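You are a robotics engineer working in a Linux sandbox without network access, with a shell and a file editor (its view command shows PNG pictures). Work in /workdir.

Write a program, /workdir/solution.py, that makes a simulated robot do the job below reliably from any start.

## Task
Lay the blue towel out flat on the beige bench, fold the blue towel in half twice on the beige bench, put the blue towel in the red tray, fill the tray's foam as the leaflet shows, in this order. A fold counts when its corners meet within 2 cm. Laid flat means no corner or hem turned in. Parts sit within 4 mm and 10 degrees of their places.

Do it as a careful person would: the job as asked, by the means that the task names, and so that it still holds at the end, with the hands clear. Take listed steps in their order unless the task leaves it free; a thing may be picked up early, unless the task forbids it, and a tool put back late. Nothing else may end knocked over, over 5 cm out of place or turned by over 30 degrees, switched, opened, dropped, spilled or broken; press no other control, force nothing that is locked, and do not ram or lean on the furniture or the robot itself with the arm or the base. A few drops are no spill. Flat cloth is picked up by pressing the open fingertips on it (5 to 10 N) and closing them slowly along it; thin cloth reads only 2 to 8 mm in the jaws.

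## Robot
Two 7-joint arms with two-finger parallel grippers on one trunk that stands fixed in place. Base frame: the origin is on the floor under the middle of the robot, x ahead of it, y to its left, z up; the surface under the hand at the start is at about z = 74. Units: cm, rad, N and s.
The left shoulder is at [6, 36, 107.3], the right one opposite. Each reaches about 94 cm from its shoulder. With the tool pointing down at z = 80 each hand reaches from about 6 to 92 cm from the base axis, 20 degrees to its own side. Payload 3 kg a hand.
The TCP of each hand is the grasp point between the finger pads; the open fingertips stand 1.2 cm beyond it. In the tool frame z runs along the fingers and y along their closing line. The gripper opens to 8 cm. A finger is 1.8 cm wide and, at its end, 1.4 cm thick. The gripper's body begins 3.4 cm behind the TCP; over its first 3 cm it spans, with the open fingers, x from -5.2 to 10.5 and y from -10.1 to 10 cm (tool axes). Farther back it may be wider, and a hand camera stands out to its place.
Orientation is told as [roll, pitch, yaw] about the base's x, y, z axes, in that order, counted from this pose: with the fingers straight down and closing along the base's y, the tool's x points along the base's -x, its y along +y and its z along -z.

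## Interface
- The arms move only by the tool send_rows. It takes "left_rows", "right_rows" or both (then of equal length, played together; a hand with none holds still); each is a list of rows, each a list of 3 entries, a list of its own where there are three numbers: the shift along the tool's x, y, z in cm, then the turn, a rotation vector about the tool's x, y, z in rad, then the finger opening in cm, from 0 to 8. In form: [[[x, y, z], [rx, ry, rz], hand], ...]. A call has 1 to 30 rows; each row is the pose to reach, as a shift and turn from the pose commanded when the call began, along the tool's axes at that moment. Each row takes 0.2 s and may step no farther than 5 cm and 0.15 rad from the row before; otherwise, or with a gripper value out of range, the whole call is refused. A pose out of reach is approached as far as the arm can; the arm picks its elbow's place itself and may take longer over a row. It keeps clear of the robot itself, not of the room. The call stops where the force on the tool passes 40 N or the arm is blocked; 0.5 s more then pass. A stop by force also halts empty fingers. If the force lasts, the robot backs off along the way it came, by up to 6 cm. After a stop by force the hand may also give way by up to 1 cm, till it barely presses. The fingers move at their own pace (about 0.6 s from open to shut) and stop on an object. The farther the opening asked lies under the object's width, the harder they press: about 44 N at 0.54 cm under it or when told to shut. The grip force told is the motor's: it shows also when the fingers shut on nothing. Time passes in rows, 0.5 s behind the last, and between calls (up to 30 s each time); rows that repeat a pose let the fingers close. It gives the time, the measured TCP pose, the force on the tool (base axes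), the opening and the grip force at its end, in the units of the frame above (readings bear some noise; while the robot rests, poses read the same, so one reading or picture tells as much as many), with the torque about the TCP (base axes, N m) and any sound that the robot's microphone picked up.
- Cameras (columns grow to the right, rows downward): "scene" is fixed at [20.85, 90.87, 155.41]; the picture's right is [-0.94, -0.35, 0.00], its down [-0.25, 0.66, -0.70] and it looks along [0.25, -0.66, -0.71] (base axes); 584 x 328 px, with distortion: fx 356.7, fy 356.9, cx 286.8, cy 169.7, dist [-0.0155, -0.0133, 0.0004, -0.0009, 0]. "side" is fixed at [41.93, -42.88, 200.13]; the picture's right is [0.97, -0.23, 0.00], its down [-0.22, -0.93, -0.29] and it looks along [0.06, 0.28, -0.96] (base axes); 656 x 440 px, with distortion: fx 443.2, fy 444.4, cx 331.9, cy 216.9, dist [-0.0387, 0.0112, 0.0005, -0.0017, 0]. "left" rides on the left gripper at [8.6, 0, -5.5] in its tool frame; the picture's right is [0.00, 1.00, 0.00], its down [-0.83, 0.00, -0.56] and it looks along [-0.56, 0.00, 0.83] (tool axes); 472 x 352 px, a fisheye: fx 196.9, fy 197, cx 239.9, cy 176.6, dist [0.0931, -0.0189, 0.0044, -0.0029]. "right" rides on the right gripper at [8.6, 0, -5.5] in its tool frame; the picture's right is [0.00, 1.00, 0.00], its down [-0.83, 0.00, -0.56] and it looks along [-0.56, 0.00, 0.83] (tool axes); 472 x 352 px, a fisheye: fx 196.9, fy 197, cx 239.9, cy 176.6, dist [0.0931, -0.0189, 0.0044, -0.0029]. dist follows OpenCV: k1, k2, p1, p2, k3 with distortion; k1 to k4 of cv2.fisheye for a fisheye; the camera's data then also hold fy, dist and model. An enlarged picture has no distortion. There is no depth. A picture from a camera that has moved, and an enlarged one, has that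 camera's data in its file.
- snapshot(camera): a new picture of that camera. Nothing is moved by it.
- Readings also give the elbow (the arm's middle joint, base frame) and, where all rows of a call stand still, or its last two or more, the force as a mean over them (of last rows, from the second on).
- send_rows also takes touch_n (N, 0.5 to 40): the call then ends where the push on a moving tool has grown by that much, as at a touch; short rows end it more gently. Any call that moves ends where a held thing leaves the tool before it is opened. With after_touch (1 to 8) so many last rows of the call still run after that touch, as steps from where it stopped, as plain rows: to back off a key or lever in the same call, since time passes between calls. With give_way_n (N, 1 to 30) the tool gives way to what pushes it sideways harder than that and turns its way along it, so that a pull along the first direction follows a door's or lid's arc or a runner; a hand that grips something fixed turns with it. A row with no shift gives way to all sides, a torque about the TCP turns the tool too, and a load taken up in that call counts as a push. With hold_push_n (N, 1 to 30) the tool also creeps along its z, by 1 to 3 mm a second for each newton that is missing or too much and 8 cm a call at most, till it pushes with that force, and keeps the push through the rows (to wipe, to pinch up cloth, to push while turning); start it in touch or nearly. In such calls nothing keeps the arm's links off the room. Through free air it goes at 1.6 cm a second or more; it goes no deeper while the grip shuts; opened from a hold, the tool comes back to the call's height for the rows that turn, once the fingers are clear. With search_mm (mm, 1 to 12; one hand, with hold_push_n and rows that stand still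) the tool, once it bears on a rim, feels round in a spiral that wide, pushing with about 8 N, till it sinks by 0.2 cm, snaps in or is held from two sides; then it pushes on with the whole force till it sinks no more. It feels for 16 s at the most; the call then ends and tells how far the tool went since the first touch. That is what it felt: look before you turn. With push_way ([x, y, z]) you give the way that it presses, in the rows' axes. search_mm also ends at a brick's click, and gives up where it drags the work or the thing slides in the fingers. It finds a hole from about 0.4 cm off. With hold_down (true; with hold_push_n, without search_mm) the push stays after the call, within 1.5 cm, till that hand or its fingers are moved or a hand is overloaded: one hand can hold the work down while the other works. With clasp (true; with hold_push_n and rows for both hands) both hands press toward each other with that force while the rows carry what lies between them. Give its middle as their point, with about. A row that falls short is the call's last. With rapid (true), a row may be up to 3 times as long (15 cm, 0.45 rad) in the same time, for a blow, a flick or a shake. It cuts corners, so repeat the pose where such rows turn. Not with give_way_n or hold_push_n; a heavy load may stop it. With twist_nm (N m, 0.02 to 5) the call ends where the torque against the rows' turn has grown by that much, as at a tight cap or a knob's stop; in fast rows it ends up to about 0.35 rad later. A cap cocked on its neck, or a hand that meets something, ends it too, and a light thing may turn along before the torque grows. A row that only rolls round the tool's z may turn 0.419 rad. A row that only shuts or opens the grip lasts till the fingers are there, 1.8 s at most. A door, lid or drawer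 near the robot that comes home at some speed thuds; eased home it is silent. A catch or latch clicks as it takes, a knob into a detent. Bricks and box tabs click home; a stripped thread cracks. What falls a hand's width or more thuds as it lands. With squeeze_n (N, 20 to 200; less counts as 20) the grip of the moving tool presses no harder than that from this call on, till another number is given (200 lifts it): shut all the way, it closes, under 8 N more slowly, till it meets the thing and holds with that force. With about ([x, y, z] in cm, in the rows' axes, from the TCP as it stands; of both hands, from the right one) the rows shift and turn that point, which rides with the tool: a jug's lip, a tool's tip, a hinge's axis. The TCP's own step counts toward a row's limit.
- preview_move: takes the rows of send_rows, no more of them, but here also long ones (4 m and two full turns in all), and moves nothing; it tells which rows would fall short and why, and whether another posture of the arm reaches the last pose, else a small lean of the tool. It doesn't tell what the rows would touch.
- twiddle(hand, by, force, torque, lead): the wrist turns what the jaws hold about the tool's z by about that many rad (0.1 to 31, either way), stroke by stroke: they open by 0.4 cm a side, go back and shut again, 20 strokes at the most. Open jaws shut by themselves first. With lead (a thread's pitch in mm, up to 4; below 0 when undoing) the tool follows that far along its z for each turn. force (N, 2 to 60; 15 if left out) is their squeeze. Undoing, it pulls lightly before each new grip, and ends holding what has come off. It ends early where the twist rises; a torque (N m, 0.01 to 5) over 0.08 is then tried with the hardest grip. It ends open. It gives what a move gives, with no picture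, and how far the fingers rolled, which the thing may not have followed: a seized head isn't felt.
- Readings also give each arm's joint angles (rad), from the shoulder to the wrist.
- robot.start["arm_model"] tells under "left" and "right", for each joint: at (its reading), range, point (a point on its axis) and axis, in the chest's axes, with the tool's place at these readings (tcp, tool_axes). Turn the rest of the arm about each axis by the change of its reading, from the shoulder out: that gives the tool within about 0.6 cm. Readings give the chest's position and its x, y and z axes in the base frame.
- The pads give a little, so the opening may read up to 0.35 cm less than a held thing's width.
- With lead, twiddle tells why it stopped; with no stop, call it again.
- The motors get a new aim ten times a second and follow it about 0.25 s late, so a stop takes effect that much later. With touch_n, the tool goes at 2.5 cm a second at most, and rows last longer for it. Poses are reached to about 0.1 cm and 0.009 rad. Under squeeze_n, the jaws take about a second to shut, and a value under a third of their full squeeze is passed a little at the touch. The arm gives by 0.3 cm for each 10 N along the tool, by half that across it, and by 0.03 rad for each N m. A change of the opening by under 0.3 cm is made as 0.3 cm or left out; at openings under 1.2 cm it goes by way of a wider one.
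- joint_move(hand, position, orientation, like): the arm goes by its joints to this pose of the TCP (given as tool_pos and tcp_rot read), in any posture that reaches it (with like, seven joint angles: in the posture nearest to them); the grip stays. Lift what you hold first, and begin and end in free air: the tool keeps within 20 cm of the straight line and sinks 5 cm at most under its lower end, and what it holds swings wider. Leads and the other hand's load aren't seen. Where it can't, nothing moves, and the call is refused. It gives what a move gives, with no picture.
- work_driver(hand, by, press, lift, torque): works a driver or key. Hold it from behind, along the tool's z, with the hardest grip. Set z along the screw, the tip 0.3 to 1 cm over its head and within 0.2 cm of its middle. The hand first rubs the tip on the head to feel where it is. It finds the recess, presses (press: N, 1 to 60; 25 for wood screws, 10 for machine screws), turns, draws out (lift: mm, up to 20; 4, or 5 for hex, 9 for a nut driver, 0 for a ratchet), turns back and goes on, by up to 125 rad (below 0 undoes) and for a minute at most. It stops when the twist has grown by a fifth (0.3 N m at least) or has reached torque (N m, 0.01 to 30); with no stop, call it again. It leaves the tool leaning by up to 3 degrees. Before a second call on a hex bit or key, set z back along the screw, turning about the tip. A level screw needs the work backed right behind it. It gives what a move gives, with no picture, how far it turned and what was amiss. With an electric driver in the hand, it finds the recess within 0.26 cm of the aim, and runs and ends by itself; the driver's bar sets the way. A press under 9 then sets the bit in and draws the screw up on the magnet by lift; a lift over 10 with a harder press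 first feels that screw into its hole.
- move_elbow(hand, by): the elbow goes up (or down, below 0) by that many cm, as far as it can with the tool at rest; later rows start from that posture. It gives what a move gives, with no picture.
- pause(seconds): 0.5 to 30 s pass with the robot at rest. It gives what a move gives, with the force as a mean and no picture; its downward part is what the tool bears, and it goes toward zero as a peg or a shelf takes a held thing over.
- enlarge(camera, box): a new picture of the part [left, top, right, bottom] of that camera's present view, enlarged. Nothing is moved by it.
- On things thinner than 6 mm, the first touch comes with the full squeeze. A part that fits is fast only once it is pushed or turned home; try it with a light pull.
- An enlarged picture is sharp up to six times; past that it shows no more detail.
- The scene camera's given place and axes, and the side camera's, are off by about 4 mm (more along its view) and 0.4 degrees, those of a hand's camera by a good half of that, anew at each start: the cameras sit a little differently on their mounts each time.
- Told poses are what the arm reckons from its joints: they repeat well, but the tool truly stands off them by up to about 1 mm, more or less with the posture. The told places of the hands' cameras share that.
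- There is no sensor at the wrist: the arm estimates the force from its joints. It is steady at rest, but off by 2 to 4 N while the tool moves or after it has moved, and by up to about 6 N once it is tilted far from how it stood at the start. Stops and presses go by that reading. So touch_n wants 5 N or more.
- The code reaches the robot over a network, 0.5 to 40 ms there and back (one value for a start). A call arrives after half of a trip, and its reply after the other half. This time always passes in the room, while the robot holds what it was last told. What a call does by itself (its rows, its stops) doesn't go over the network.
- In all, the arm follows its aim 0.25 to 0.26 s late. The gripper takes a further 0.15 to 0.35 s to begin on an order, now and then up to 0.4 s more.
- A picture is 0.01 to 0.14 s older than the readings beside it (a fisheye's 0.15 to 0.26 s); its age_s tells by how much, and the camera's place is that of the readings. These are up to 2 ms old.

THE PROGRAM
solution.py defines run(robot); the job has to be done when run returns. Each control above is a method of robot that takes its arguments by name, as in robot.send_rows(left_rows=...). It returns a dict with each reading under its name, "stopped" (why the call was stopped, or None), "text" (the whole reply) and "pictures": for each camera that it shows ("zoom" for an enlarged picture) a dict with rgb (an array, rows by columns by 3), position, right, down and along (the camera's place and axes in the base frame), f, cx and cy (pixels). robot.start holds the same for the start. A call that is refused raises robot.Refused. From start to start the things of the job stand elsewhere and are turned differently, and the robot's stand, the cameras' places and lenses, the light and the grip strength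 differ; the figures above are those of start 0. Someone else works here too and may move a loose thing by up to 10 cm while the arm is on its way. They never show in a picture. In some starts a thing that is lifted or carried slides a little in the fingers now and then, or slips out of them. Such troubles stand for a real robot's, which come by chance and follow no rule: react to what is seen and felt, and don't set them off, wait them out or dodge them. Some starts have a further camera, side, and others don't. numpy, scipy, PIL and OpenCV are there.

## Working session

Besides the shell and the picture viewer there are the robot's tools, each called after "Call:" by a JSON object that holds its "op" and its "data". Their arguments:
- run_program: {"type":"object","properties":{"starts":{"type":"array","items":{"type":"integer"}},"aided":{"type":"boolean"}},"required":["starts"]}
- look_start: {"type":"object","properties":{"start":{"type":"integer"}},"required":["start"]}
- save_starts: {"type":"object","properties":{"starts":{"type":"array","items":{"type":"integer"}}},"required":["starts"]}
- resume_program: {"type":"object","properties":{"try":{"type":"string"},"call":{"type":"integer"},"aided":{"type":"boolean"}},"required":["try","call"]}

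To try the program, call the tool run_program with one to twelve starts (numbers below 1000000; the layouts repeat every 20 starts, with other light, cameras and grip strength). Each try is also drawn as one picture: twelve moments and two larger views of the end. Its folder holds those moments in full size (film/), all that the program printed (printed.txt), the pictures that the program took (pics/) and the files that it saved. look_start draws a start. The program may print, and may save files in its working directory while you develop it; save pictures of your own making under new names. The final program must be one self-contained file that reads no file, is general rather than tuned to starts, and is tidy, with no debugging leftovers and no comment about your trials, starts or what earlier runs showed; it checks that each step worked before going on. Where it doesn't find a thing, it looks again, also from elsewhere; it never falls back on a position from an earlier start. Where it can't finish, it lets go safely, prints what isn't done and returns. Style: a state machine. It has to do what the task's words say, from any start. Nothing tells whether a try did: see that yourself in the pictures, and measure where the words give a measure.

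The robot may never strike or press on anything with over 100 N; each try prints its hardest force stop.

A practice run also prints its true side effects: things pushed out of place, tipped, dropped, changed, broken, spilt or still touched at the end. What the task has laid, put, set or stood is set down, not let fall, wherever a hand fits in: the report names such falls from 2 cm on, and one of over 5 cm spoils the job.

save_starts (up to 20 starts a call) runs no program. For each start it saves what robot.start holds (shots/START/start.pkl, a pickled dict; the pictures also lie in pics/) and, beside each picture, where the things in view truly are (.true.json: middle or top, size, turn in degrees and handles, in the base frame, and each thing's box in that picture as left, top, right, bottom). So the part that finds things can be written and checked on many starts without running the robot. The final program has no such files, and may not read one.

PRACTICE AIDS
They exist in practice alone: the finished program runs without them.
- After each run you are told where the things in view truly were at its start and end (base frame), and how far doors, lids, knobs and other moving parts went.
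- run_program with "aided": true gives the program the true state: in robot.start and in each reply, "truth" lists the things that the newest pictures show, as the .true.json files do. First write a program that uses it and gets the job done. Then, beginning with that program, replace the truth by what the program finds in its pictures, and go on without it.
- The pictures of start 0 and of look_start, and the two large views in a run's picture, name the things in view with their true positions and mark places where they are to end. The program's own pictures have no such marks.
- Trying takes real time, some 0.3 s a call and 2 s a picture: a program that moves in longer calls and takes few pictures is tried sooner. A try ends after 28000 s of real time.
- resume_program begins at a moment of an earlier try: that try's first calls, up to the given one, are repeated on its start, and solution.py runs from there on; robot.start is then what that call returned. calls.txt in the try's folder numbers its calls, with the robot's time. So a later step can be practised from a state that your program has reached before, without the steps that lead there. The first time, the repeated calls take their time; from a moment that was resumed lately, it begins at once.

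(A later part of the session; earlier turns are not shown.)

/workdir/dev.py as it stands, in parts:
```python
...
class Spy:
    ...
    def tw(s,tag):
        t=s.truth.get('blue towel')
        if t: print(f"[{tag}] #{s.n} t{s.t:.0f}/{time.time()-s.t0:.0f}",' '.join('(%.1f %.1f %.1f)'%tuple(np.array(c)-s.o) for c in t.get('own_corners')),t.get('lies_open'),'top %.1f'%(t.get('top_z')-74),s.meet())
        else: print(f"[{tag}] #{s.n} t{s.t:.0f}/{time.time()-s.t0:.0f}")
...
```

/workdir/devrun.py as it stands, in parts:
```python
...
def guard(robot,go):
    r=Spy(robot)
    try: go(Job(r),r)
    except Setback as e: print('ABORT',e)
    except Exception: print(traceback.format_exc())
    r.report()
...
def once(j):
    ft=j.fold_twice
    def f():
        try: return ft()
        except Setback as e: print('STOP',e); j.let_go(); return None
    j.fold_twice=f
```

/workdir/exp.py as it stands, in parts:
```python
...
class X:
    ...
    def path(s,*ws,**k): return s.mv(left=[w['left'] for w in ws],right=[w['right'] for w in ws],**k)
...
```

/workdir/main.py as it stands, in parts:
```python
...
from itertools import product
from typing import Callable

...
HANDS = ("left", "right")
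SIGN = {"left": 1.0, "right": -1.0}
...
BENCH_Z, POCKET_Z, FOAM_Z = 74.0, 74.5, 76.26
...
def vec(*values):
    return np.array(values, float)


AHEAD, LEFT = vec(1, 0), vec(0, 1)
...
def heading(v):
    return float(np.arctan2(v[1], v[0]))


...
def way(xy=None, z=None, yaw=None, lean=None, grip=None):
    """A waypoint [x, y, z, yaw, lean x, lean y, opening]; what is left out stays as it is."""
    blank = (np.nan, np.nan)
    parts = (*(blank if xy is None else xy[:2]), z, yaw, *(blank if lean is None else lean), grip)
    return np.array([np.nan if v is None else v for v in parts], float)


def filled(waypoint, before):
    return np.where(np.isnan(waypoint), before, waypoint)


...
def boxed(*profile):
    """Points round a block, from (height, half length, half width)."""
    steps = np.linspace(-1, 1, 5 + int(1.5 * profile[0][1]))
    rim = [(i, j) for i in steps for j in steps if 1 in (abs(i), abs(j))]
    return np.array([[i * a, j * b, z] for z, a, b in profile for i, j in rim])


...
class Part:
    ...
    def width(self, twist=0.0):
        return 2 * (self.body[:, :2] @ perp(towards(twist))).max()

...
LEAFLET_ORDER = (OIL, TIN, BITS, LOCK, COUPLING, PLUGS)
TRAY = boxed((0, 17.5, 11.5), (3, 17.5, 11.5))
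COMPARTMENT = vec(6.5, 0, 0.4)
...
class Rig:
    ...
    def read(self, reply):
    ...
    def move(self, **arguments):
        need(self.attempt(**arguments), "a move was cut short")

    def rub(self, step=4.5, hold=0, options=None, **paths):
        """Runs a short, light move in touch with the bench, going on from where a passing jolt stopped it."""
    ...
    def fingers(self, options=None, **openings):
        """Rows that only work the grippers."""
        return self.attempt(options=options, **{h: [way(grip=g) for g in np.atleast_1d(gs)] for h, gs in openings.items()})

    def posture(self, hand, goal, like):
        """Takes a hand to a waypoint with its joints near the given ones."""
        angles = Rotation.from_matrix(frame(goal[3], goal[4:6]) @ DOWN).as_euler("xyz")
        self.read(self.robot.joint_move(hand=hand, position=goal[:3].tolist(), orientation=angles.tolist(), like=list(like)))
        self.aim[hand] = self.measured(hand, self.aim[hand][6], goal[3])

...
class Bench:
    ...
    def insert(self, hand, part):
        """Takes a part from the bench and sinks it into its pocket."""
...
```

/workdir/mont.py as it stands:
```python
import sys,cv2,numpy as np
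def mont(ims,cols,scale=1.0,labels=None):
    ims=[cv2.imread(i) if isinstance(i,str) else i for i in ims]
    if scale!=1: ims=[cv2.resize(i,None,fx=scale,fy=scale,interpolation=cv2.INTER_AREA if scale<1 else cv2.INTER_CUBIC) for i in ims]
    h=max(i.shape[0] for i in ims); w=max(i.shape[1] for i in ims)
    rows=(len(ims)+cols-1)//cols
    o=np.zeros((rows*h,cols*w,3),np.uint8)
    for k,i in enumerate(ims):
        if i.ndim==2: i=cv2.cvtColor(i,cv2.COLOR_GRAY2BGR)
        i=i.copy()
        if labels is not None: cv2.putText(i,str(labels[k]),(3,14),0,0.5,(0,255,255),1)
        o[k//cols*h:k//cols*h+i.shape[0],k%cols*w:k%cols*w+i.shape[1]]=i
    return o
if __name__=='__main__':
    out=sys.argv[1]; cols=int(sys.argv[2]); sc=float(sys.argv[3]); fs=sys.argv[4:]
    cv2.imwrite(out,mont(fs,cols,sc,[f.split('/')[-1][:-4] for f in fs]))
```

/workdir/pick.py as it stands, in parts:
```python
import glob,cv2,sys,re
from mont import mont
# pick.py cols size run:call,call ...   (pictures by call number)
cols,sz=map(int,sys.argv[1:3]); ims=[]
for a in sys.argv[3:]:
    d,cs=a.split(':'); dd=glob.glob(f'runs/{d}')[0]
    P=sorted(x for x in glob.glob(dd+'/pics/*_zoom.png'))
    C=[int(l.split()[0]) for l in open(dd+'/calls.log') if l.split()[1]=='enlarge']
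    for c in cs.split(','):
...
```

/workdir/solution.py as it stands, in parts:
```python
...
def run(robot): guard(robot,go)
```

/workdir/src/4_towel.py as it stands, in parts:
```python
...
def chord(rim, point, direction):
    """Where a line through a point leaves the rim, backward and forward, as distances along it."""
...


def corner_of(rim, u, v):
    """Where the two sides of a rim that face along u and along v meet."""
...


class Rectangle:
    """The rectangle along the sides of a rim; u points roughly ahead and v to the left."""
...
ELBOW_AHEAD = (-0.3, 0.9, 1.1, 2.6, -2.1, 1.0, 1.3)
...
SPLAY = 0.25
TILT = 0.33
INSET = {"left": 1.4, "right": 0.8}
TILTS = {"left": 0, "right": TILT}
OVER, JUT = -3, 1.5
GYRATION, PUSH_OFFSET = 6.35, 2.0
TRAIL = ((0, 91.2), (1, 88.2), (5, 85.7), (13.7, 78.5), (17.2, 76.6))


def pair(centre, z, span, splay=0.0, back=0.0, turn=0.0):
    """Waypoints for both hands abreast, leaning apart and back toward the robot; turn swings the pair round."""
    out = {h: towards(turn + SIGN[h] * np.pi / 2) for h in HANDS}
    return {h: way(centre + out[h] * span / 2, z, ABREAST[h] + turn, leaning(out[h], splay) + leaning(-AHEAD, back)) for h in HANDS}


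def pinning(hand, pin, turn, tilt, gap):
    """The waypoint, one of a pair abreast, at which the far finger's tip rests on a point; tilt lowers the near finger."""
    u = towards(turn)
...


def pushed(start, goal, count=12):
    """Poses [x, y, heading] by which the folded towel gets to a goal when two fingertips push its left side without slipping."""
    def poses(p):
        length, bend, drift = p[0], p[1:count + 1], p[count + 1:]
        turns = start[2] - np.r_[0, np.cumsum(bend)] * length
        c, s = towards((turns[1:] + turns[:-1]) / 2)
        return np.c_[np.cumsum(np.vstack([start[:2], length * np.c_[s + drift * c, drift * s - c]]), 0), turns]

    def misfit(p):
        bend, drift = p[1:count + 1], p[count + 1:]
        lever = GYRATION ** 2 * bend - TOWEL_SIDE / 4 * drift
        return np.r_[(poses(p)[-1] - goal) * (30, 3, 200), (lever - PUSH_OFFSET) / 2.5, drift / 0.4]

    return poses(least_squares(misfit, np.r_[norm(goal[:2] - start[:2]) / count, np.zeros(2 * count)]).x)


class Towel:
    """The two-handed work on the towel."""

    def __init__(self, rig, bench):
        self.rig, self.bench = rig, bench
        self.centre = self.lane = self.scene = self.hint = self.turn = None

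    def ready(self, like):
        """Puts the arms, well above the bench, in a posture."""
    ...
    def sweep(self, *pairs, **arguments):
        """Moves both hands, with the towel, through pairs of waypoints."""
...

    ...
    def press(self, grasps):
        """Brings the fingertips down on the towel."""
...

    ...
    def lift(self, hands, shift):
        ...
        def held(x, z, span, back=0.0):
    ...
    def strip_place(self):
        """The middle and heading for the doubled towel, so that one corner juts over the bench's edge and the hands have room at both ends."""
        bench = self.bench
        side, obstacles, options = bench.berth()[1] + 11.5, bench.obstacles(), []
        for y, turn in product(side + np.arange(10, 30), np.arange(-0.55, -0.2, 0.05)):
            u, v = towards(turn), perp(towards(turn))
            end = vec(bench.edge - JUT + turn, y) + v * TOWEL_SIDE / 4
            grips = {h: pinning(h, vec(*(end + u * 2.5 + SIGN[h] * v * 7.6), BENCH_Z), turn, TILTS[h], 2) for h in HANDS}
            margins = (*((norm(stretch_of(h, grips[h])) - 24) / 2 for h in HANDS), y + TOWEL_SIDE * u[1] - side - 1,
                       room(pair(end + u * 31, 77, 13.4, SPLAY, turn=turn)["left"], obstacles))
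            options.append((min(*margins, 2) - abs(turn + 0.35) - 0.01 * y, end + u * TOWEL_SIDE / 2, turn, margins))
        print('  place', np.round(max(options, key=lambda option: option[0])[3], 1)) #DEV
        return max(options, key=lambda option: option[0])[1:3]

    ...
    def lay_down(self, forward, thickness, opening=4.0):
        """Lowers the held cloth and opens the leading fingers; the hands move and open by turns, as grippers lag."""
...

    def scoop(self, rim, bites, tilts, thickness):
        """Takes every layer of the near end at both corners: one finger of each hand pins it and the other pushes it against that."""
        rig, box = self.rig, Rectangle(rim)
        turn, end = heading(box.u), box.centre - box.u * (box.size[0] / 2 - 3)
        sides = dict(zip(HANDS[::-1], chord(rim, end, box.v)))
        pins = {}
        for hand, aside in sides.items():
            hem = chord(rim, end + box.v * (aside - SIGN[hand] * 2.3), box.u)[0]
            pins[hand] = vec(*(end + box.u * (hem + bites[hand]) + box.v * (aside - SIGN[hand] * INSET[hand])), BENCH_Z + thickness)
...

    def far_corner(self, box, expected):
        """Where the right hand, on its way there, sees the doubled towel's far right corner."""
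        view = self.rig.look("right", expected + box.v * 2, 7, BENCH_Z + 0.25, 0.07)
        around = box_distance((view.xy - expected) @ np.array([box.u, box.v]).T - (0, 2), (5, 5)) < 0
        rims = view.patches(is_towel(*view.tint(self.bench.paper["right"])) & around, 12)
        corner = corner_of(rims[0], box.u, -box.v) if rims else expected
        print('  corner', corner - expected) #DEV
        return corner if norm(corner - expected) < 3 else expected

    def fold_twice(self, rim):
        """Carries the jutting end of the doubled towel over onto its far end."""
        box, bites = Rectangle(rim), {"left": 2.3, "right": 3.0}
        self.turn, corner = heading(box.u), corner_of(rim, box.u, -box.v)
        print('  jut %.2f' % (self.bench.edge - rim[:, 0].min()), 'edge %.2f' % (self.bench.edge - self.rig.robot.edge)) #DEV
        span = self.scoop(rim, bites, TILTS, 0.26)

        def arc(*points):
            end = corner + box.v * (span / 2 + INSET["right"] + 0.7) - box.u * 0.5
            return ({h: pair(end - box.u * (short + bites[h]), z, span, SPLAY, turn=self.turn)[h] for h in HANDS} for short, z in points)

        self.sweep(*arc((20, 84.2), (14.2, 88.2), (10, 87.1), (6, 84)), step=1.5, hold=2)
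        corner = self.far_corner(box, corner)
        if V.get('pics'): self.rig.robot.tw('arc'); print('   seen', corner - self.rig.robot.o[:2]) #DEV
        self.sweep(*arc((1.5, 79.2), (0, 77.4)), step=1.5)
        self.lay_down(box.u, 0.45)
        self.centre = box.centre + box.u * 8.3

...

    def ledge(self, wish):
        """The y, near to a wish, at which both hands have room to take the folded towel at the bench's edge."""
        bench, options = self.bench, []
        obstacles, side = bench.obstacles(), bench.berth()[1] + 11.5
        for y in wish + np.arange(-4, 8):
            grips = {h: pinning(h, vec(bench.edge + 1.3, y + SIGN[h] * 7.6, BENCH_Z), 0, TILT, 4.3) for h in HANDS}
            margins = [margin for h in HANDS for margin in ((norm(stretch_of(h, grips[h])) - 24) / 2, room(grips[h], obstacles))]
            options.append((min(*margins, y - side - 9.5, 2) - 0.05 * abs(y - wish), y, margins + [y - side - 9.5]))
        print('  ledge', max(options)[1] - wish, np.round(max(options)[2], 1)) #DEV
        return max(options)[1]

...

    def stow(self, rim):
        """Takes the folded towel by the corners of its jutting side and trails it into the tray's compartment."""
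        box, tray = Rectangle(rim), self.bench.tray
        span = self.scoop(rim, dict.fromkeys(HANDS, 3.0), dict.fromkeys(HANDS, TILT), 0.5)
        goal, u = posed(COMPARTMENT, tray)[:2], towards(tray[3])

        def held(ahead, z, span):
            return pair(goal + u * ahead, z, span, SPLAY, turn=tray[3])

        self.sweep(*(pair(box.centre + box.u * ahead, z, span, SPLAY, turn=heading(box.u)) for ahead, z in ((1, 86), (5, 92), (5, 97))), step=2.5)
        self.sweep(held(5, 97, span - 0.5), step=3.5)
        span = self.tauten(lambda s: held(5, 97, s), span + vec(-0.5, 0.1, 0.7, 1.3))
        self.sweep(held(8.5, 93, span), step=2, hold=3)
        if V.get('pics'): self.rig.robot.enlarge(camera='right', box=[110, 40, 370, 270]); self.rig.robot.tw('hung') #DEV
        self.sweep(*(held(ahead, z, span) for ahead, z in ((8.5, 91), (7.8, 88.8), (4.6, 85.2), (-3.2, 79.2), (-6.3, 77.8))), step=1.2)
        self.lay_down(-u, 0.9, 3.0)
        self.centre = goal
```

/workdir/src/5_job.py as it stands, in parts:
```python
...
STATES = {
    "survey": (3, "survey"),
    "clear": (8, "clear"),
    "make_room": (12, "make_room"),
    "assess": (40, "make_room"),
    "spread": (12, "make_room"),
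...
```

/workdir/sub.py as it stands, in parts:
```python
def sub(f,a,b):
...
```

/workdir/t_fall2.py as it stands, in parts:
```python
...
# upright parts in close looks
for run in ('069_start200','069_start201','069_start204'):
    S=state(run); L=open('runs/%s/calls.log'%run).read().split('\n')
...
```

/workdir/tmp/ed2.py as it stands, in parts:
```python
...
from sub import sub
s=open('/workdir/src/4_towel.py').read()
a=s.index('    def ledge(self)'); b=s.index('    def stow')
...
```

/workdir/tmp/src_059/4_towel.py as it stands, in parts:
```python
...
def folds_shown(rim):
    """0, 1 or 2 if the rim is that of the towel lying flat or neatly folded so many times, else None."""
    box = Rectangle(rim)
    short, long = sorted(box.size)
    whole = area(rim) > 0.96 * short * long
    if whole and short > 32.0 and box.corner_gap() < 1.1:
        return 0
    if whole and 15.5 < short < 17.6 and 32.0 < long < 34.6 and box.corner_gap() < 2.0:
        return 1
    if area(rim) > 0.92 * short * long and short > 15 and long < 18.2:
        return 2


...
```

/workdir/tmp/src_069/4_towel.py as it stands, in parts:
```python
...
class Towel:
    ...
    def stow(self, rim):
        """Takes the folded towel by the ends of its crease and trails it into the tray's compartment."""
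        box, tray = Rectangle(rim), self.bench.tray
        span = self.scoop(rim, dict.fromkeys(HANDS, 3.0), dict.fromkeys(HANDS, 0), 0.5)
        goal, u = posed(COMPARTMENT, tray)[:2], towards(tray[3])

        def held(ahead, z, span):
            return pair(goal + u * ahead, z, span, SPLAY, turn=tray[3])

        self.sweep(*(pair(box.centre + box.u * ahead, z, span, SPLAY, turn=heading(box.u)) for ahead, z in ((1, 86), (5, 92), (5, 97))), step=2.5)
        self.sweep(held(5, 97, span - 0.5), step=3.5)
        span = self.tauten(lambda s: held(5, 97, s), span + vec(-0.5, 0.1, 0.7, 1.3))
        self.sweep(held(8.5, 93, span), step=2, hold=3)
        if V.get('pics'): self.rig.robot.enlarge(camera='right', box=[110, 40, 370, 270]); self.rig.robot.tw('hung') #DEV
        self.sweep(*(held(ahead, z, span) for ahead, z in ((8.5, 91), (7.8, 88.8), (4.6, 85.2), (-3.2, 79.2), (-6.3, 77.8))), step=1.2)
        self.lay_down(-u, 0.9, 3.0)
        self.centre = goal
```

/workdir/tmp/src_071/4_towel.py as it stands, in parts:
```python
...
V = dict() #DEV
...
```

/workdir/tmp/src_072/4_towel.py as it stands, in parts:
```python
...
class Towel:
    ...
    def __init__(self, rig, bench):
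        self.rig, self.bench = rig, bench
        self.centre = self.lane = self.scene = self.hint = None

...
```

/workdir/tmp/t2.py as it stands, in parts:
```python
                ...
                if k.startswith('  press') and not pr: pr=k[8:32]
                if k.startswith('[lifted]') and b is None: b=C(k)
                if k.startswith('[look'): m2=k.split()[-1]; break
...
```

View /workdir/tmp/a.png

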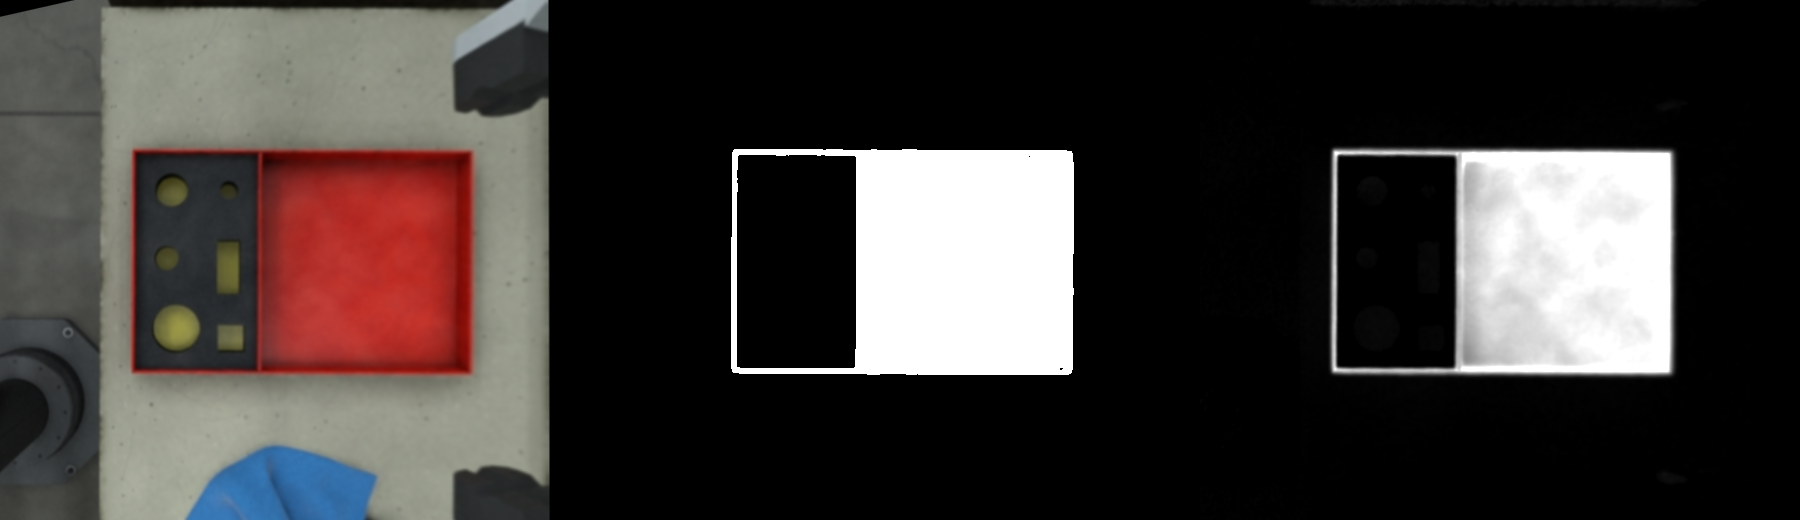

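```bash
cd /workdir; python - <<'EOF'
import re,subprocess
a=[]
for d in ('069_start205','069_start201','069_start200','068_start164'):
    t=open(f'/workdir/runs/{d}/log.txt').read(); t=t[t.rindex('[lifted]'):]
    print(d); print('\n'.join(l[l.index('['):][:140] for l in t.split('\n') if re.search(r'\[(hung|down|open|look2)\]',l)))
    a.append(f'{d}:'+','.join(re.search(r'\[%s\] #(\d+)'%k,t)[1] for k in('hung','down','open','look2')))
subprocess.run(['python','pick.py','4','400',*a])
EOF
```

```text
069_start205
[hung] #178 t314/1282 (30.5 -25.0 4.5) (26.5 -24.6 0.6) (27.1 -24.6 0.5) (30.3 -25.0 4.7) 0.06 top 19.4 MEET 4.0
[down] #181 t321/1391 (25.2 -25.0 3.7) (25.4 -23.9 0.5) (26.5 -24.6 0.5) (25.1 -24.9 3.4) 0.24 top 3.9 MEET 1.4
[open] #183 t325/1441 (24.8 -25.1 3.6) (25.0 -24.0 0.5) (26.1 -24.8 0.5) (24.8 -24.9 3.3) 0.25 top 3.9 MEET 1.4
[look2] #186 t333/1457 (24.5 -25.1 3.6) (24.9 -24.0 0.5) (25.9 -24.8 0.6) (24.5 -24.9 3.3) 0.25 top 3.8 MEET 1.4
069_start201
[hung] #172 t293/1132 (30.0 -24.3 4.3) (27.1 -24.8 1.0) (27.8 -25.1 0.7) (30.2 -24.9 4.1) 0.06 top 19.6 MEET 3.2
[down] #175 t299/1192 (26.5 -24.8 2.7) (27.8 -25.0 0.5) (28.4 -25.2 0.7) (26.5 -25.6 2.4) 0.25 top 3.3 MEET 1.9
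[open] #177 t308/1256 (26.4 -24.8 2.6) (27.7 -25.1 0.5) (28.4 -25.3 0.7) (26.4 -25.6 2.2) 0.26 top 2.9 MEET 2.1
[look2] #180 t315/1272 (26.2 -24.8 2.6) (27.6 -25.1 0.5) (28.2 -25.3 0.7) (26.2 -25.6 2.2) 0.26 top 2.9 MEET 2.1
069_start200
[hung] #475 t910/4107 (29.1 -19.9 2.3) (29.3 -20.3 2.6) (27.8 -20.6 2.4) (30.5 -20.1 4.7) 0.06 top 19.4 MEET 2.7
[down] #478 t916/4162 (27.3 -20.9 1.1) (27.2 -21.0 1.0) (27.2 -20.8 0.5) (26.8 -20.5 1.2) 0.21 top 3.6 MEET 0.6
[open] #480 t926/4230 (27.2 -20.9 1.1) (27.1 -21.1 1.0) (27.1 -20.8 0.5) (26.6 -20.6 1.2) 0.25 top 2.5 MEET 0.7
[look2] #483 t933/4248 (27.1 -21.0 1.1) (26.9 -21.2 1.0) (26.9 -20.9 0.5) (26.4 -20.7 1.3) 0.25 top 2.3 MEET 0.8
068_start164
[hung] #33 t268/195 (29.5 -13.1 2.8) (27.5 -14.3 2.3) (27.8 -14.3 1.8) (29.8 -13.8 2.0) 0.07 top 19.2 MEET 2.3
[down] #36 t274/244 (28.5 -13.9 1.5) (26.8 -14.1 0.5) (27.6 -14.4 0.7) (28.6 -14.3 1.3) 0.23 top 3.1 MEET 1.8
[open] #38 t283/304 (28.2 -13.9 1.5) (26.6 -14.1 0.5) (27.5 -14.3 0.7) (28.5 -14.3 1.3) 0.24 top 2.2 MEET 1.8
[look2] #41 t291/321 (28.0 -13.9 1.5) (26.5 -14.1 0.5) (27.3 -14.3 0.7) (28.3 -14.3 1.3) 0.25 top 2.2 MEET 1.9
```

View /workdir/tmp/a.png

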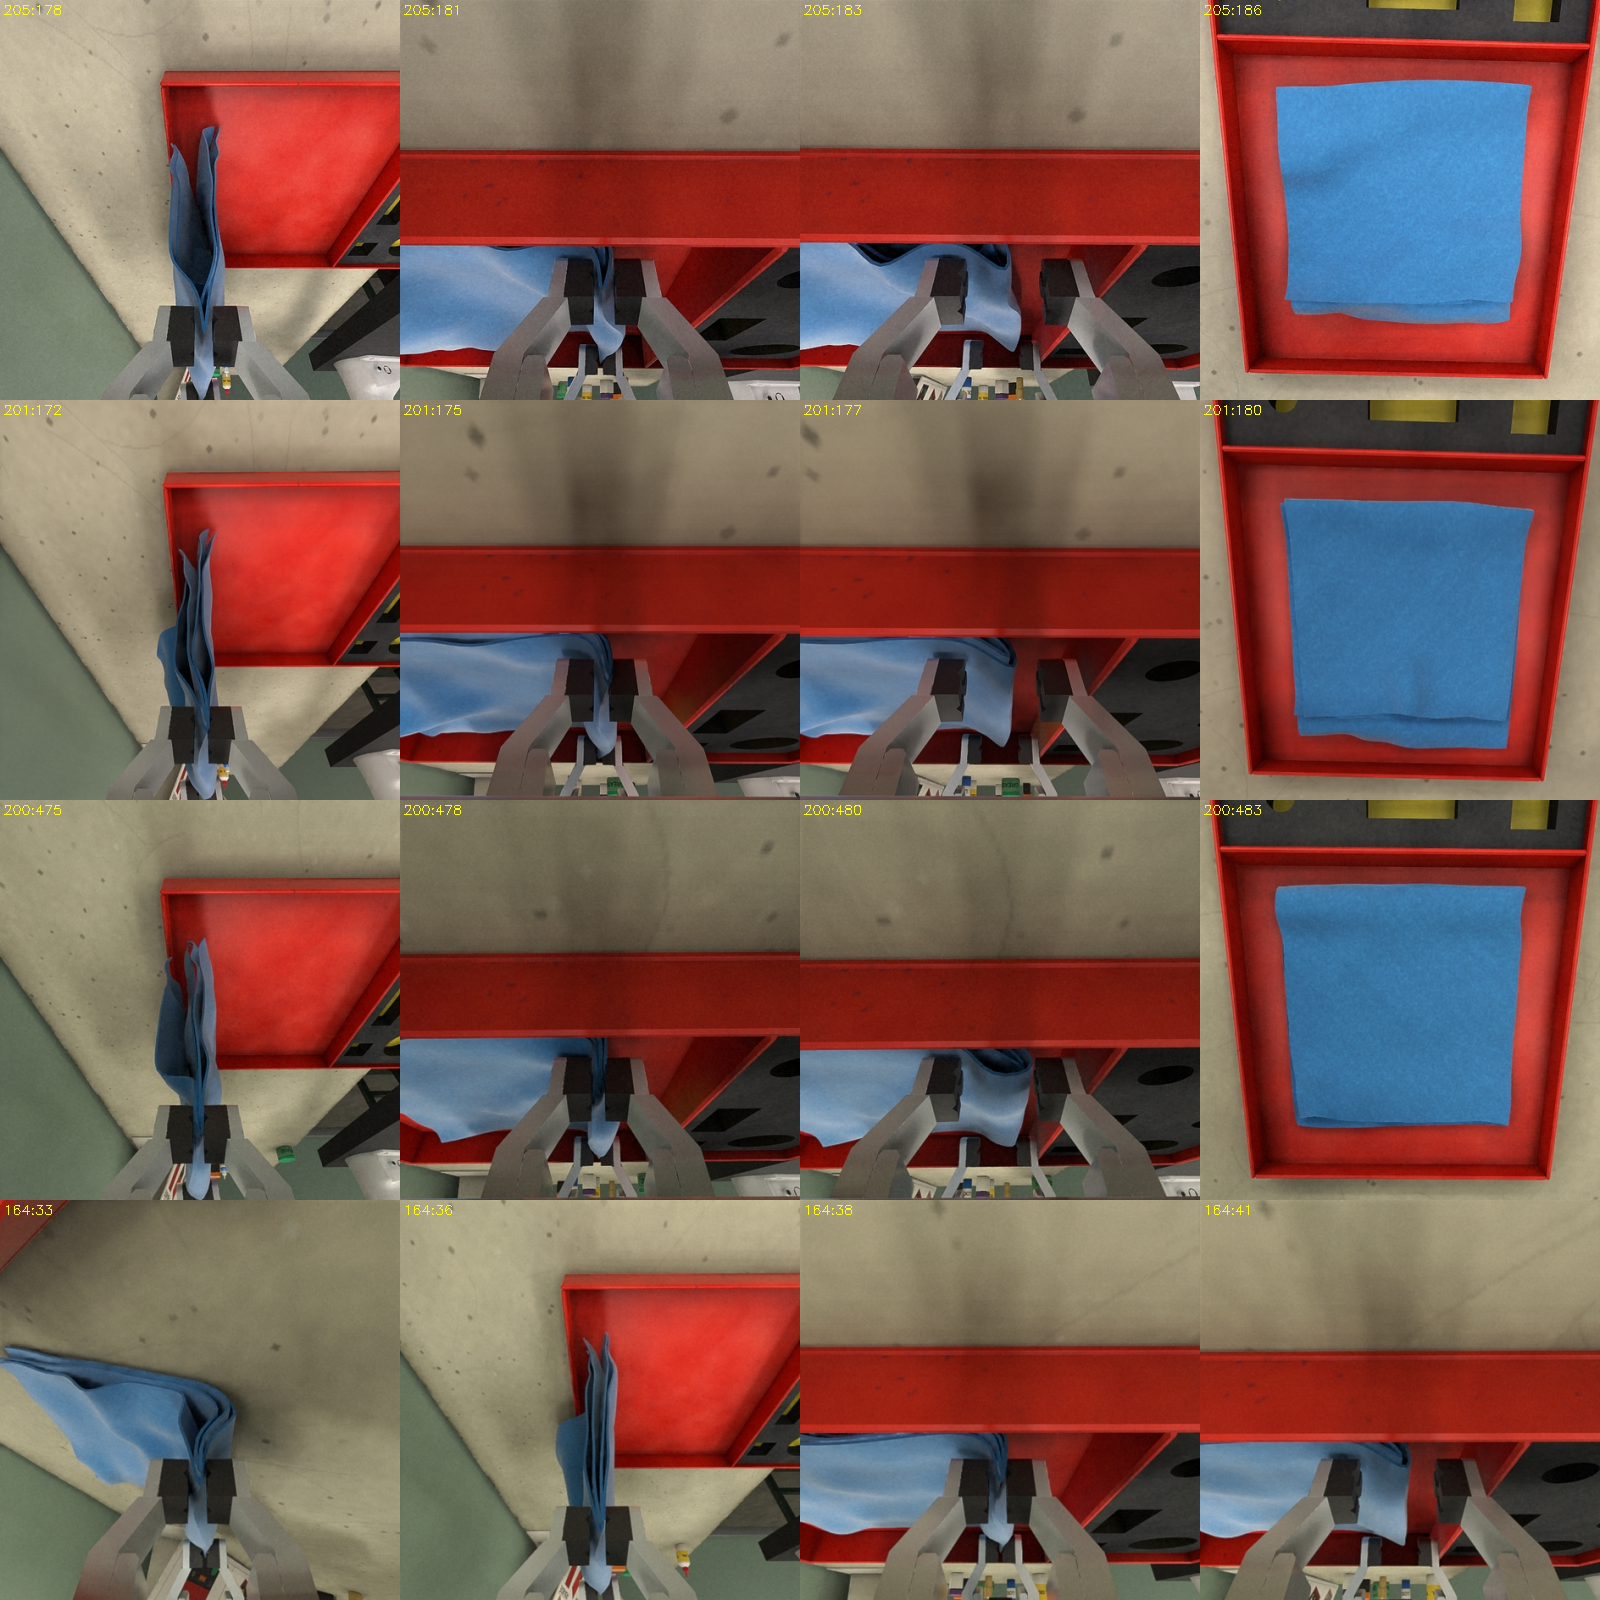

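```bash
cd /workdir; mkdir -p tmp/src_073; cp src/*.py tmp/src_073/; cat > tmp/ed3.py <<'EOF'
import sys; sys.path.insert(0,'/workdir')
from sub import sub
sub(0,"TRAY = boxed((0, 17.5, 11.5), (3, 17.5, 11.5))","TRAY = boxed((0, 17.1, 11.2), (3, 17.1, 11.2))")
s=open('/workdir/src/4_towel.py').read()
a=s.index('def pushed('); b=s.index('class Towel'); s=s[:a]+s[b:]
a=s.index('    def ledge(self'); b=s.index('    def stow'); s=s[:a]+s[b:]
a=s.index('    def scoop('); b=s.index('    def far_corner')
s=s[:a]+'''    def scoop(self, rim, scoops):
        """Takes every layer of the near end at both corners: one finger of each hand pins it and the other pushes it against that."""
        rig, box = self.rig, Rectangle(rim)
        turn, end = heading(box.u), box.centre - box.u * (box.size[0] / 2 - 3)
        sides = dict(zip(HANDS[::-1], chord(rim, end, box.v)))
        pins = {}
        for hand, aside in sides.items():
            hem = chord(rim, end + box.v * (aside - SIGN[hand] * 2.3), box.u)[0]
            pins[hand] = end + box.u * (hem + scoops[hand].bite) + box.v * (aside - SIGN[hand] * scoops[hand].inset)

        def pose(hand, gap, up=0.0, grip=None):
            how = scoops[hand]
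            waypoint = pinning(hand, vec(*pins[hand], BENCH_Z + how.level + up), turn, how.tilt + how.drop / (gap + 1.4), gap)
            return filled(way(grip=grip), waypoint)

        gaps = {h: np.linspace(1.3 + scoops[h].bite, 1.3, 1 + int(2.2 * scoops["right"].bite)) for h in HANDS}
        hover = {h: pose(h, gaps[h][0], 3) for h in HANDS}
        high = {h: filled(way(hover[h][:2] + box.u * 4 + SIGN[h] * box.v * 2, 88), hover[h]) for h in HANDS}
        for ahead in (0, 5, 10, 15) if scoops["right"].tilt else ():
            with suppress(rig.robot.Refused):
                rig.posture("right", filled(way(high["right"][:2] + AHEAD * ahead, 88 + ahead / 2), high["right"]), ELBOW_AHEAD)
                break
        rig.move(**{h: [high[h], hover[h]] for h in HANDS})
        self.press({h: pose(h, gaps[h][0]) for h in HANDS})
        if V.get('pics'): rig.robot.enlarge(camera='right', box=[110, 100, 370, 270]); rig.robot.tw('pinned') #DEV
        rig.rub(options={"squeeze_n": 200},
                **{h: [pose(h, gap, grip=grip) for wider, gap in zip(gaps[h], gaps[h][1:]) for grip in (wider, gap)] for h in HANDS})
        if V.get('pics'): rig.robot.enlarge(camera='right', box=[110, 100, 370, 270]); print([rig.force[h] for h in HANDS], end=''); rig.robot.tw('narrow') #DEV
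        rig.rub(**{h: [pose(h, 0.5, up * scoops[h].ease, grip) for grip, up in ((1.3, 0.3), (0, 0.3), (0, 1))] for h in HANDS})
        rig.fingers(left=0, right=0)
        if V.get('pics'): rig.robot.enlarge(camera='right', box=[110, 100, 370, 270]); print([(rig.force[h], rig.width[h]) for h in HANDS], end=''); rig.robot.tw('shut') #DEV
        self.lift(HANDS, box.u * 2.8)
        if V.get('pics'): rig.robot.enlarge(camera='right', box=[110, 100, 370, 270]); rig.robot.tw('lifted') #DEV
        return sides["left"] - sides["right"] - scoops["left"].inset - scoops["right"].inset - 1.4

'''+s[b:]
open('/workdir/src/4_towel.py','w').write(s)
sub(4,'''INSET = {"left": 1.4, "right": 0.8}
TILTS = {"left": 0, "right": TILT}
OVER, JUT = -3, 1.5
GYRATION, PUSH_OFFSET = 6.35, 2.0
''','''OVER, JUT = -3, 1.9
''')
sub(4,'''def pair(centre''','''class Scoop(NamedTuple):
    """How a hand takes several layers at once."""
    bite: float         # from the cloth's end to the pinning finger
    inset: float        # from the cloth's side to that finger
    level: float        # the height over the bench that it is pressed down to
    tilt: float = 0.0   # the hand's lean, which takes the pushing finger below the bench's edge
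    drop: float = 0.0   # or else how much lower that finger goes, on the bench
    ease: float = 0.0   # how far the hand rises while it shuts


def pair(centre''')
sub(0,"from typing import Callable","from typing import Callable, NamedTuple")
sub(4,"BENCH_Z), turn, TILTS[h], 2) for h in HANDS}","BENCH_Z), turn, TILT * (h == \"right\"), 2) for h in HANDS}")
sub(4,'''        box, bites = Rectangle(rim), {"left": 2.3, "right": 3.0}
        self.turn, corner = heading(box.u), corner_of(rim, box.u, -box.v)
''','''        box = Rectangle(rim)
        turn, corner = heading(box.u), corner_of(rim, box.u, -box.v)
        bite = np.clip((self.bench.edge - rim[:, 0].min() + 0.6) / box.u[0], 2.3, 3.3)
        scoops = {"left": Scoop(2.3, 1.4, 0.0, drop=0.27, ease=0.45), "right": Scoop(bite, 0.8, 0.0, tilt=TILT, ease=0.45)}
''')
sub(4,"span = self.scoop(rim, bites, TILTS, 0.26)","span = self.scoop(rim, scoops)")
sub(4,'''            end = corner + box.v * (span / 2 + INSET["right"] + 0.7) - box.u * 0.5
            return ({h: pair(end - box.u * (short + bites[h]), z, span, SPLAY, turn=self.turn)[h] for h in HANDS} for short, z in points)''',
'''            end = corner + box.v * (span / 2 + 1.25)
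            return ({h: pair(end - box.u * (short + scoops[h].bite), z, span, SPLAY, turn=turn)[h] for h in HANDS} for short, z in points)''')
sub(4,'''        """Takes the folded towel by the corners of its jutting side and trails it into the tray's compartment."""
        box, tray = Rectangle(rim), self.bench.tray
        span = self.scoop(rim, dict.fromkeys(HANDS, 3.0), dict.fromkeys(HANDS, TILT), 0.5)
''','''        """Takes the folded towel by the ends of its crease and trails it into the tray's compartment."""
        box, tray, bite = Rectangle(rim), self.bench.tray, V['bite']
        span = self.scoop(rim, {"left": Scoop(bite, 1.4, 0.05, drop=0.36), "right": Scoop(bite, 1.1, 0.05, drop=0.36)})
''')
sub(4,'''        self.sweep(held(8.5, 93, span), step=2, hold=3)
''','''        self.sweep(held(9, 97 - bite, span), step=2, hold=3)
''')
sub(4,'''        self.sweep(*(held(ahead, z, span) for ahead, z in ((8.5, 91), (7.8, 88.8), (4.6, 85.2), (-3.2, 79.2), (-6.3, 77.8))), step=1.2)
        self.lay_down(-u, 0.9, 3.0)''','''        trail = ((9, 95.5 - bite), (8, 93 - bite), (4.6, 89.3 - bite), (bite - 6.5, 79.5), (bite - 9.6, 77.8))
        self.sweep(*(held(ahead, z, span) for ahead, z in trail), step=1.2)
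        self.lay_down(-u, 0.9, bite)''')
sub(4,"self.centre = self.lane = self.scene = self.hint = self.turn = None","self.centre = self.lane = self.scene = self.hint = None")
import shutil; shutil.copy('/workdir/tmp/src_072/5_job.py','/workdir/src/5_job.py')
EOF
python tmp/ed3.py; python build.py; python -c "import main"
cat > solution.py <<'EOF'
import sys; sys.path.insert(0,'/workdir')
from devrun import *
def go(j,r):
    main.V.update(pics=1,bite={241:3.0,244:3.8,245:4.6,247:3.8,229:3.0,250:4.6}[r.no]); print(main.V)
    main.STATES.update(fold_twice=(1,'make_room'),stow=(1,'tidy'),spread=(3,'make_room'),fold_once=(1,'tidy'),tidy=(0,'tidy'),dock=(2,'dock'))
    once(j); j.dock=lambda: None
    j.run()
def run(robot): guard(robot,go)
EOF
```

```text
(no output)
```

Call:
{"op": "run_program", "data": {"starts": [241,244,245,247,229,250], "aided": true}}

```text
start 241: the program ran to its end; ended at 328 s after 178 calls; force stops 0; side effects: none; picture: runs/074_start241/film.png
truly, at the start (base frame, cm): blue towel middle [62.0, 3.3, 75.8], its own corners [[64.2, 6.7, 74.1], [72.8, 3.4, 75.8], [69.5, -7.6, 74.1], [48.6, 8.6, 74.1]], 34% lying open; beige bench top [59.8, 3.0, 74.0], turned -90.0 degrees; red tray top [63.0, -29.0, 74.4], turned -90.0 degrees; grease tin middle [46.9, 33.7, 75.8], turned 107.0 degrees; oil bottle middle [42.2, 18.0, 78.3], turned 103.0 degrees; threadlock bottle middle [58.0, 27.6, 77.5], turned 133.0 degrees; bit case middle [41.3, 51.6, 76.1], turned -82.0 degrees; earplug case middle [40.9, 25.0, 76.0], turned -16.0 degrees; air coupling middle [65.9, 10.8, 76.1], turned -74.0 degrees; red tray middle [56.5, -29.0, 75.5], turned -90.0 degrees; leaflet middle [76.6, 40.8, 88.3], turned -91.0 degrees
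truly, at the end (base frame, cm): blue towel middle [55.4, -35.0, 74.8], its own corners [[61.3, -44.1, 75.1], [62.6, -43.1, 74.5], [63.5, -42.9, 74.5], [63.7, -42.8, 75.1]], 28% lying open; beige bench top [59.8, 3.0, 74.0], turned -90.0 degrees; red tray top [56.1, -34.9, 74.4], turned -93.0 degrees; grease tin middle [46.9, 33.7, 75.8], turned 107.0 degrees; oil bottle middle [58.2, 40.9, 78.3], turned -115.0 degrees; threadlock bottle middle [58.0, 27.6, 77.5], turned 133.0 degrees; bit case middle [41.3, 51.6, 76.1], turned -82.0 degrees; earplug case middle [49.8, 57.0, 76.0], turned 0.0 degrees; air coupling middle [60.2, 53.9, 76.1], turned 45.0 degrees; red tray middle [49.6, -34.6, 75.5], turned -93.0 degrees; leaflet middle [76.6, 40.8, 88.3], turned -91.0 degrees

start 244: the program ran to its end; ended at 184 s after 103 calls; force stops 0; side effects: none; picture: runs/074_start244/film.png
truly, at the start (base frame, cm): blue towel middle [71.4, 5.6, 76.0], its own corners [[73.8, 6.3, 74.1], [79.7, -1.6, 75.3], [75.1, -6.2, 75.9], [62.4, 13.8, 77.1]], 29% lying open; beige bench top [69.8, 3.0, 74.0], turned -90.0 degrees; red tray top [73.0, -29.0, 74.4], turned -90.0 degrees; grease tin middle [65.1, 15.6, 75.8], turned -90.0 degrees; oil bottle middle [50.9, 31.8, 78.3], turned -137.0 degrees; threadlock bottle middle [57.0, 46.1, 77.5], turned 121.0 degrees; bit case middle [68.8, 24.3, 76.1], turned -10.0 degrees; earplug case middle [69.6, 30.0, 76.0], turned -17.0 degrees; air coupling middle [62.7, 37.2, 76.1], turned 115.0 degrees; leaflet middle [86.0, 40.6, 88.3], turned -89.0 degrees; red tray middle [66.5, -29.0, 75.5], turned -90.0 degrees
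truly, at the end (base frame, cm): blue towel middle [51.3, -2.2, 73.2], its own corners [[65.5, -9.2, 74.3], [45.0, 1.0, 65.4], [47.2, 2.1, 65.8], [66.2, -8.7, 74.1]], 27% lying open; beige bench top [69.8, 3.0, 74.0], turned -90.0 degrees; red tray top [73.4, -35.8, 74.4], turned -91.0 degrees; grease tin middle [64.0, 54.1, 75.8], turned -14.0 degrees; oil bottle middle [50.9, 31.8, 78.3], turned -137.0 degrees; threadlock bottle middle [57.0, 46.1, 77.5], turned 121.0 degrees; bit case middle [68.9, 45.2, 76.1], turned -180.0 degrees; earplug case middle [69.6, 30.0, 76.0], turned -17.0 degrees; air coupling middle [62.7, 37.2, 76.1], turned 115.0 degrees; red tray middle [66.9, -35.6, 75.5], turned -91.0 degrees

start 245: the program ran to its end; ended at 295 s after 169 calls; force stops 0; side effects: none; picture: runs/074_start245/film.png
truly, at the start (base frame, cm): blue towel middle [55.8, -2.3, 76.1], its own corners [[59.2, -0.7, 74.1], [63.4, -9.7, 74.6], [55.9, -14.5, 74.1], [49.2, 9.0, 74.1]], 32% lying open; beige bench top [54.7, -2.0, 74.0], turned -90.0 degrees; red tray top [58.0, -34.0, 74.4], turned -90.0 degrees; grease tin middle [56.5, 39.7, 75.8], turned -161.0 degrees; oil bottle middle [50.9, 11.7, 78.3], turned 170.0 degrees; threadlock bottle middle [56.5, 15.8, 77.5], turned -7.0 degrees; bit case middle [41.1, 40.7, 76.1], turned 52.0 degrees; earplug case middle [44.5, 31.6, 76.0], turned -50.0 degrees; air coupling middle [34.5, 11.9, 76.1], turned -16.0 degrees; leaflet middle [70.4, 35.9, 88.3], turned -93.0 degrees; red tray middle [51.5, -34.0, 75.5], turned -90.0 degrees
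truly, at the end (base frame, cm): blue towel middle [54.6, -9.0, 74.5], its own corners [[57.9, -18.9, 76.3], [59.3, -17.5, 74.1], [58.0, -19.1, 74.1], [60.0, -19.5, 75.6]], 27% lying open; beige bench top [54.7, -2.0, 74.0], turned -90.0 degrees; red tray top [51.3, -39.6, 74.4], turned -92.0 degrees; grease tin middle [56.5, 39.7, 75.8], turned -161.0 degrees; oil bottle middle [50.9, 52.2, 78.3], turned 164.0 degrees; threadlock bottle middle [53.0, 25.0, 77.5], turned -39.0 degrees; bit case middle [41.1, 40.7, 76.1], turned 52.0 degrees; earplug case middle [44.5, 31.6, 76.0], turned -50.0 degrees; air coupling middle [40.0, 22.8, 76.1], turned 6.0 degrees; leaflet middle [70.4, 35.9, 88.3], turned -93.0 degrees; red tray middle [44.8, -39.4, 75.5], turned -92.0 degrees

start 247: the program ran to its end; ended at 363 s after 189 calls; force stops 0; side effects: none; picture: runs/074_start247/film.png
truly, at the start (base frame, cm): blue towel middle [58.8, -5.0, 75.8], its own corners [[62.5, -4.6, 74.1], [67.1, -12.5, 75.4], [58.8, -17.3, 74.3], [51.8, 5.4, 74.1]], 32% lying open; beige bench top [59.7, -2.0, 74.0], turned -90.0 degrees; red tray top [63.0, -34.0, 74.4], turned -90.0 degrees; grease tin middle [49.9, 43.0, 75.8], turned 33.0 degrees; oil bottle middle [51.8, 16.9, 78.3], turned 7.0 degrees; threadlock bottle middle [54.1, 24.4, 77.5], turned 53.0 degrees; bit case middle [46.1, 10.9, 76.1], turned 75.0 degrees; earplug case middle [64.0, 15.6, 76.0], turned -155.0 degrees; air coupling middle [54.2, 9.3, 76.1], turned 110.0 degrees; leaflet middle [76.3, 35.8, 88.3], turned -90.0 degrees; red tray middle [56.5, -34.0, 75.5], turned -90.0 degrees
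truly, at the end (base frame, cm): blue towel middle [55.1, -35.8, 74.9], its own corners [[61.8, -43.6, 75.3], [63.0, -43.2, 74.5], [63.1, -43.7, 74.6], [63.0, -42.8, 76.2]], 26% lying open; beige bench top [59.7, -2.0, 74.0], turned -90.0 degrees; red tray top [55.8, -35.6, 74.4], turned -90.0 degrees; grease tin middle [49.9, 43.0, 75.8], turned 33.0 degrees; oil bottle middle [41.3, 22.9, 78.3], turned 50.0 degrees; threadlock bottle middle [54.1, 24.4, 77.5], turned 53.0 degrees; bit case middle [58.3, 34.1, 76.1], turned 0.0 degrees; earplug case middle [59.2, 46.9, 76.0], turned 180.0 degrees; air coupling middle [43.2, 35.9, 76.1], turned 50.0 degrees; red tray middle [49.3, -35.6, 75.5], turned -90.0 degrees; leaflet middle [76.3, 35.8, 88.3], turned -90.0 degrees

start 229: the program ran to its end; ended at 278 s after 156 calls; force stops 1, the hardest at 40 N; side effects: none; picture: runs/074_start229/film.png
truly, at the start (base frame, cm): blue towel middle [56.9, -1.5, 75.9], its own corners [[58.7, 1.9, 74.1], [67.2, -2.4, 74.2], [65.4, -10.9, 74.1], [44.0, 2.2, 74.1]], 34% lying open; beige bench top [59.7, -2.0, 74.0], turned -90.0 degrees; red tray top [63.0, -34.0, 74.4], turned -90.0 degrees; grease tin middle [57.8, 25.6, 75.8], turned -157.0 degrees; oil bottle middle [48.3, 29.6, 78.3], turned -91.0 degrees; threadlock bottle middle [42.2, 29.5, 77.5], turned 86.0 degrees; bit case middle [46.3, 21.5, 76.1], turned 142.0 degrees; earplug case middle [57.9, 42.5, 76.0], turned -165.0 degrees; air coupling middle [57.5, 14.8, 76.1], turned -167.0 degrees; leaflet middle [76.4, 36.5, 88.3], turned -90.0 degrees; red tray middle [56.5, -34.0, 75.5], turned -90.0 degrees
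truly, at the end (base frame, cm): blue towel middle [54.3, -32.7, 75.7], its own corners [[60.5, -41.8, 74.5], [59.9, -35.9, 75.1], [62.5, -34.0, 74.5], [63.4, -31.7, 77.4]], 27% lying open; beige bench top [59.7, -2.0, 74.0], turned -90.0 degrees; red tray top [54.8, -35.0, 74.4], turned -90.0 degrees; grease tin middle [57.8, 25.6, 75.8], turned -157.0 degrees; oil bottle middle [48.3, 29.6, 78.3], turned -91.0 degrees; threadlock bottle middle [42.2, 29.5, 77.5], turned 86.0 degrees; bit case middle [46.3, 21.5, 76.1], turned 142.0 degrees; earplug case middle [57.9, 42.5, 76.0], turned -165.0 degrees; air coupling middle [45.0, 42.1, 76.1], turned -121.0 degrees; red tray middle [48.3, -35.1, 75.5], turned -90.0 degrees; leaflet middle [76.4, 36.5, 88.3], turned -90.0 degrees

start 250: the program ran to its end; ended at 302 s after 164 calls; force stops 0; side effects: none; picture: runs/074_start250/film.png
truly, at the start (base frame, cm): blue towel middle [62.6, -7.1, 75.8], its own corners [[65.7, -6.0, 74.1], [69.7, -16.0, 75.9], [61.3, -21.1, 74.1], [57.3, 2.1, 74.1]], 33% lying open; beige bench top [59.7, -2.0, 74.0], turned -90.0 degrees; red tray top [63.0, -34.0, 74.4], turned -90.0 degrees; grease tin middle [61.6, 17.4, 75.8], turned 83.0 degrees; oil bottle middle [43.5, 39.9, 78.3], turned -13.0 degrees; threadlock bottle middle [55.3, 16.6, 77.5], turned 59.0 degrees; bit case middle [47.2, 30.5, 76.1], turned -4.0 degrees; earplug case middle [59.7, 24.6, 76.0], turned 114.0 degrees; air coupling middle [37.8, 43.7, 76.1], turned -85.0 degrees; leaflet middle [75.8, 32.1, 88.3], turned -90.0 degrees; red tray middle [56.5, -34.0, 75.5], turned -90.0 degrees
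truly, at the end (base frame, cm): blue towel middle [55.9, -35.3, 75.1], its own corners [[60.9, -45.3, 75.1], [61.1, -41.0, 74.5], [62.5, -44.9, 74.5], [62.9, -44.7, 75.0]], 25% lying open; beige bench top [59.7, -2.0, 74.0], turned -90.0 degrees; red tray top [55.7, -35.0, 74.4], turned -92.0 degrees; grease tin middle [59.1, 45.0, 75.8], turned 14.0 degrees; oil bottle middle [43.5, 39.9, 78.3], turned -13.0 degrees; threadlock bottle middle [56.2, 35.0, 77.5], turned 64.0 degrees; bit case middle [47.2, 30.5, 76.1], turned -4.0 degrees; earplug case middle [59.7, 24.6, 76.0], turned 114.0 degrees; air coupling middle [37.8, 43.7, 76.1], turned -85.0 degrees; red tray middle [49.2, -34.7, 75.5], turned -92.0 degrees; leaflet middle [75.8, 32.1, 88.3], turned -90.0 degrees
```

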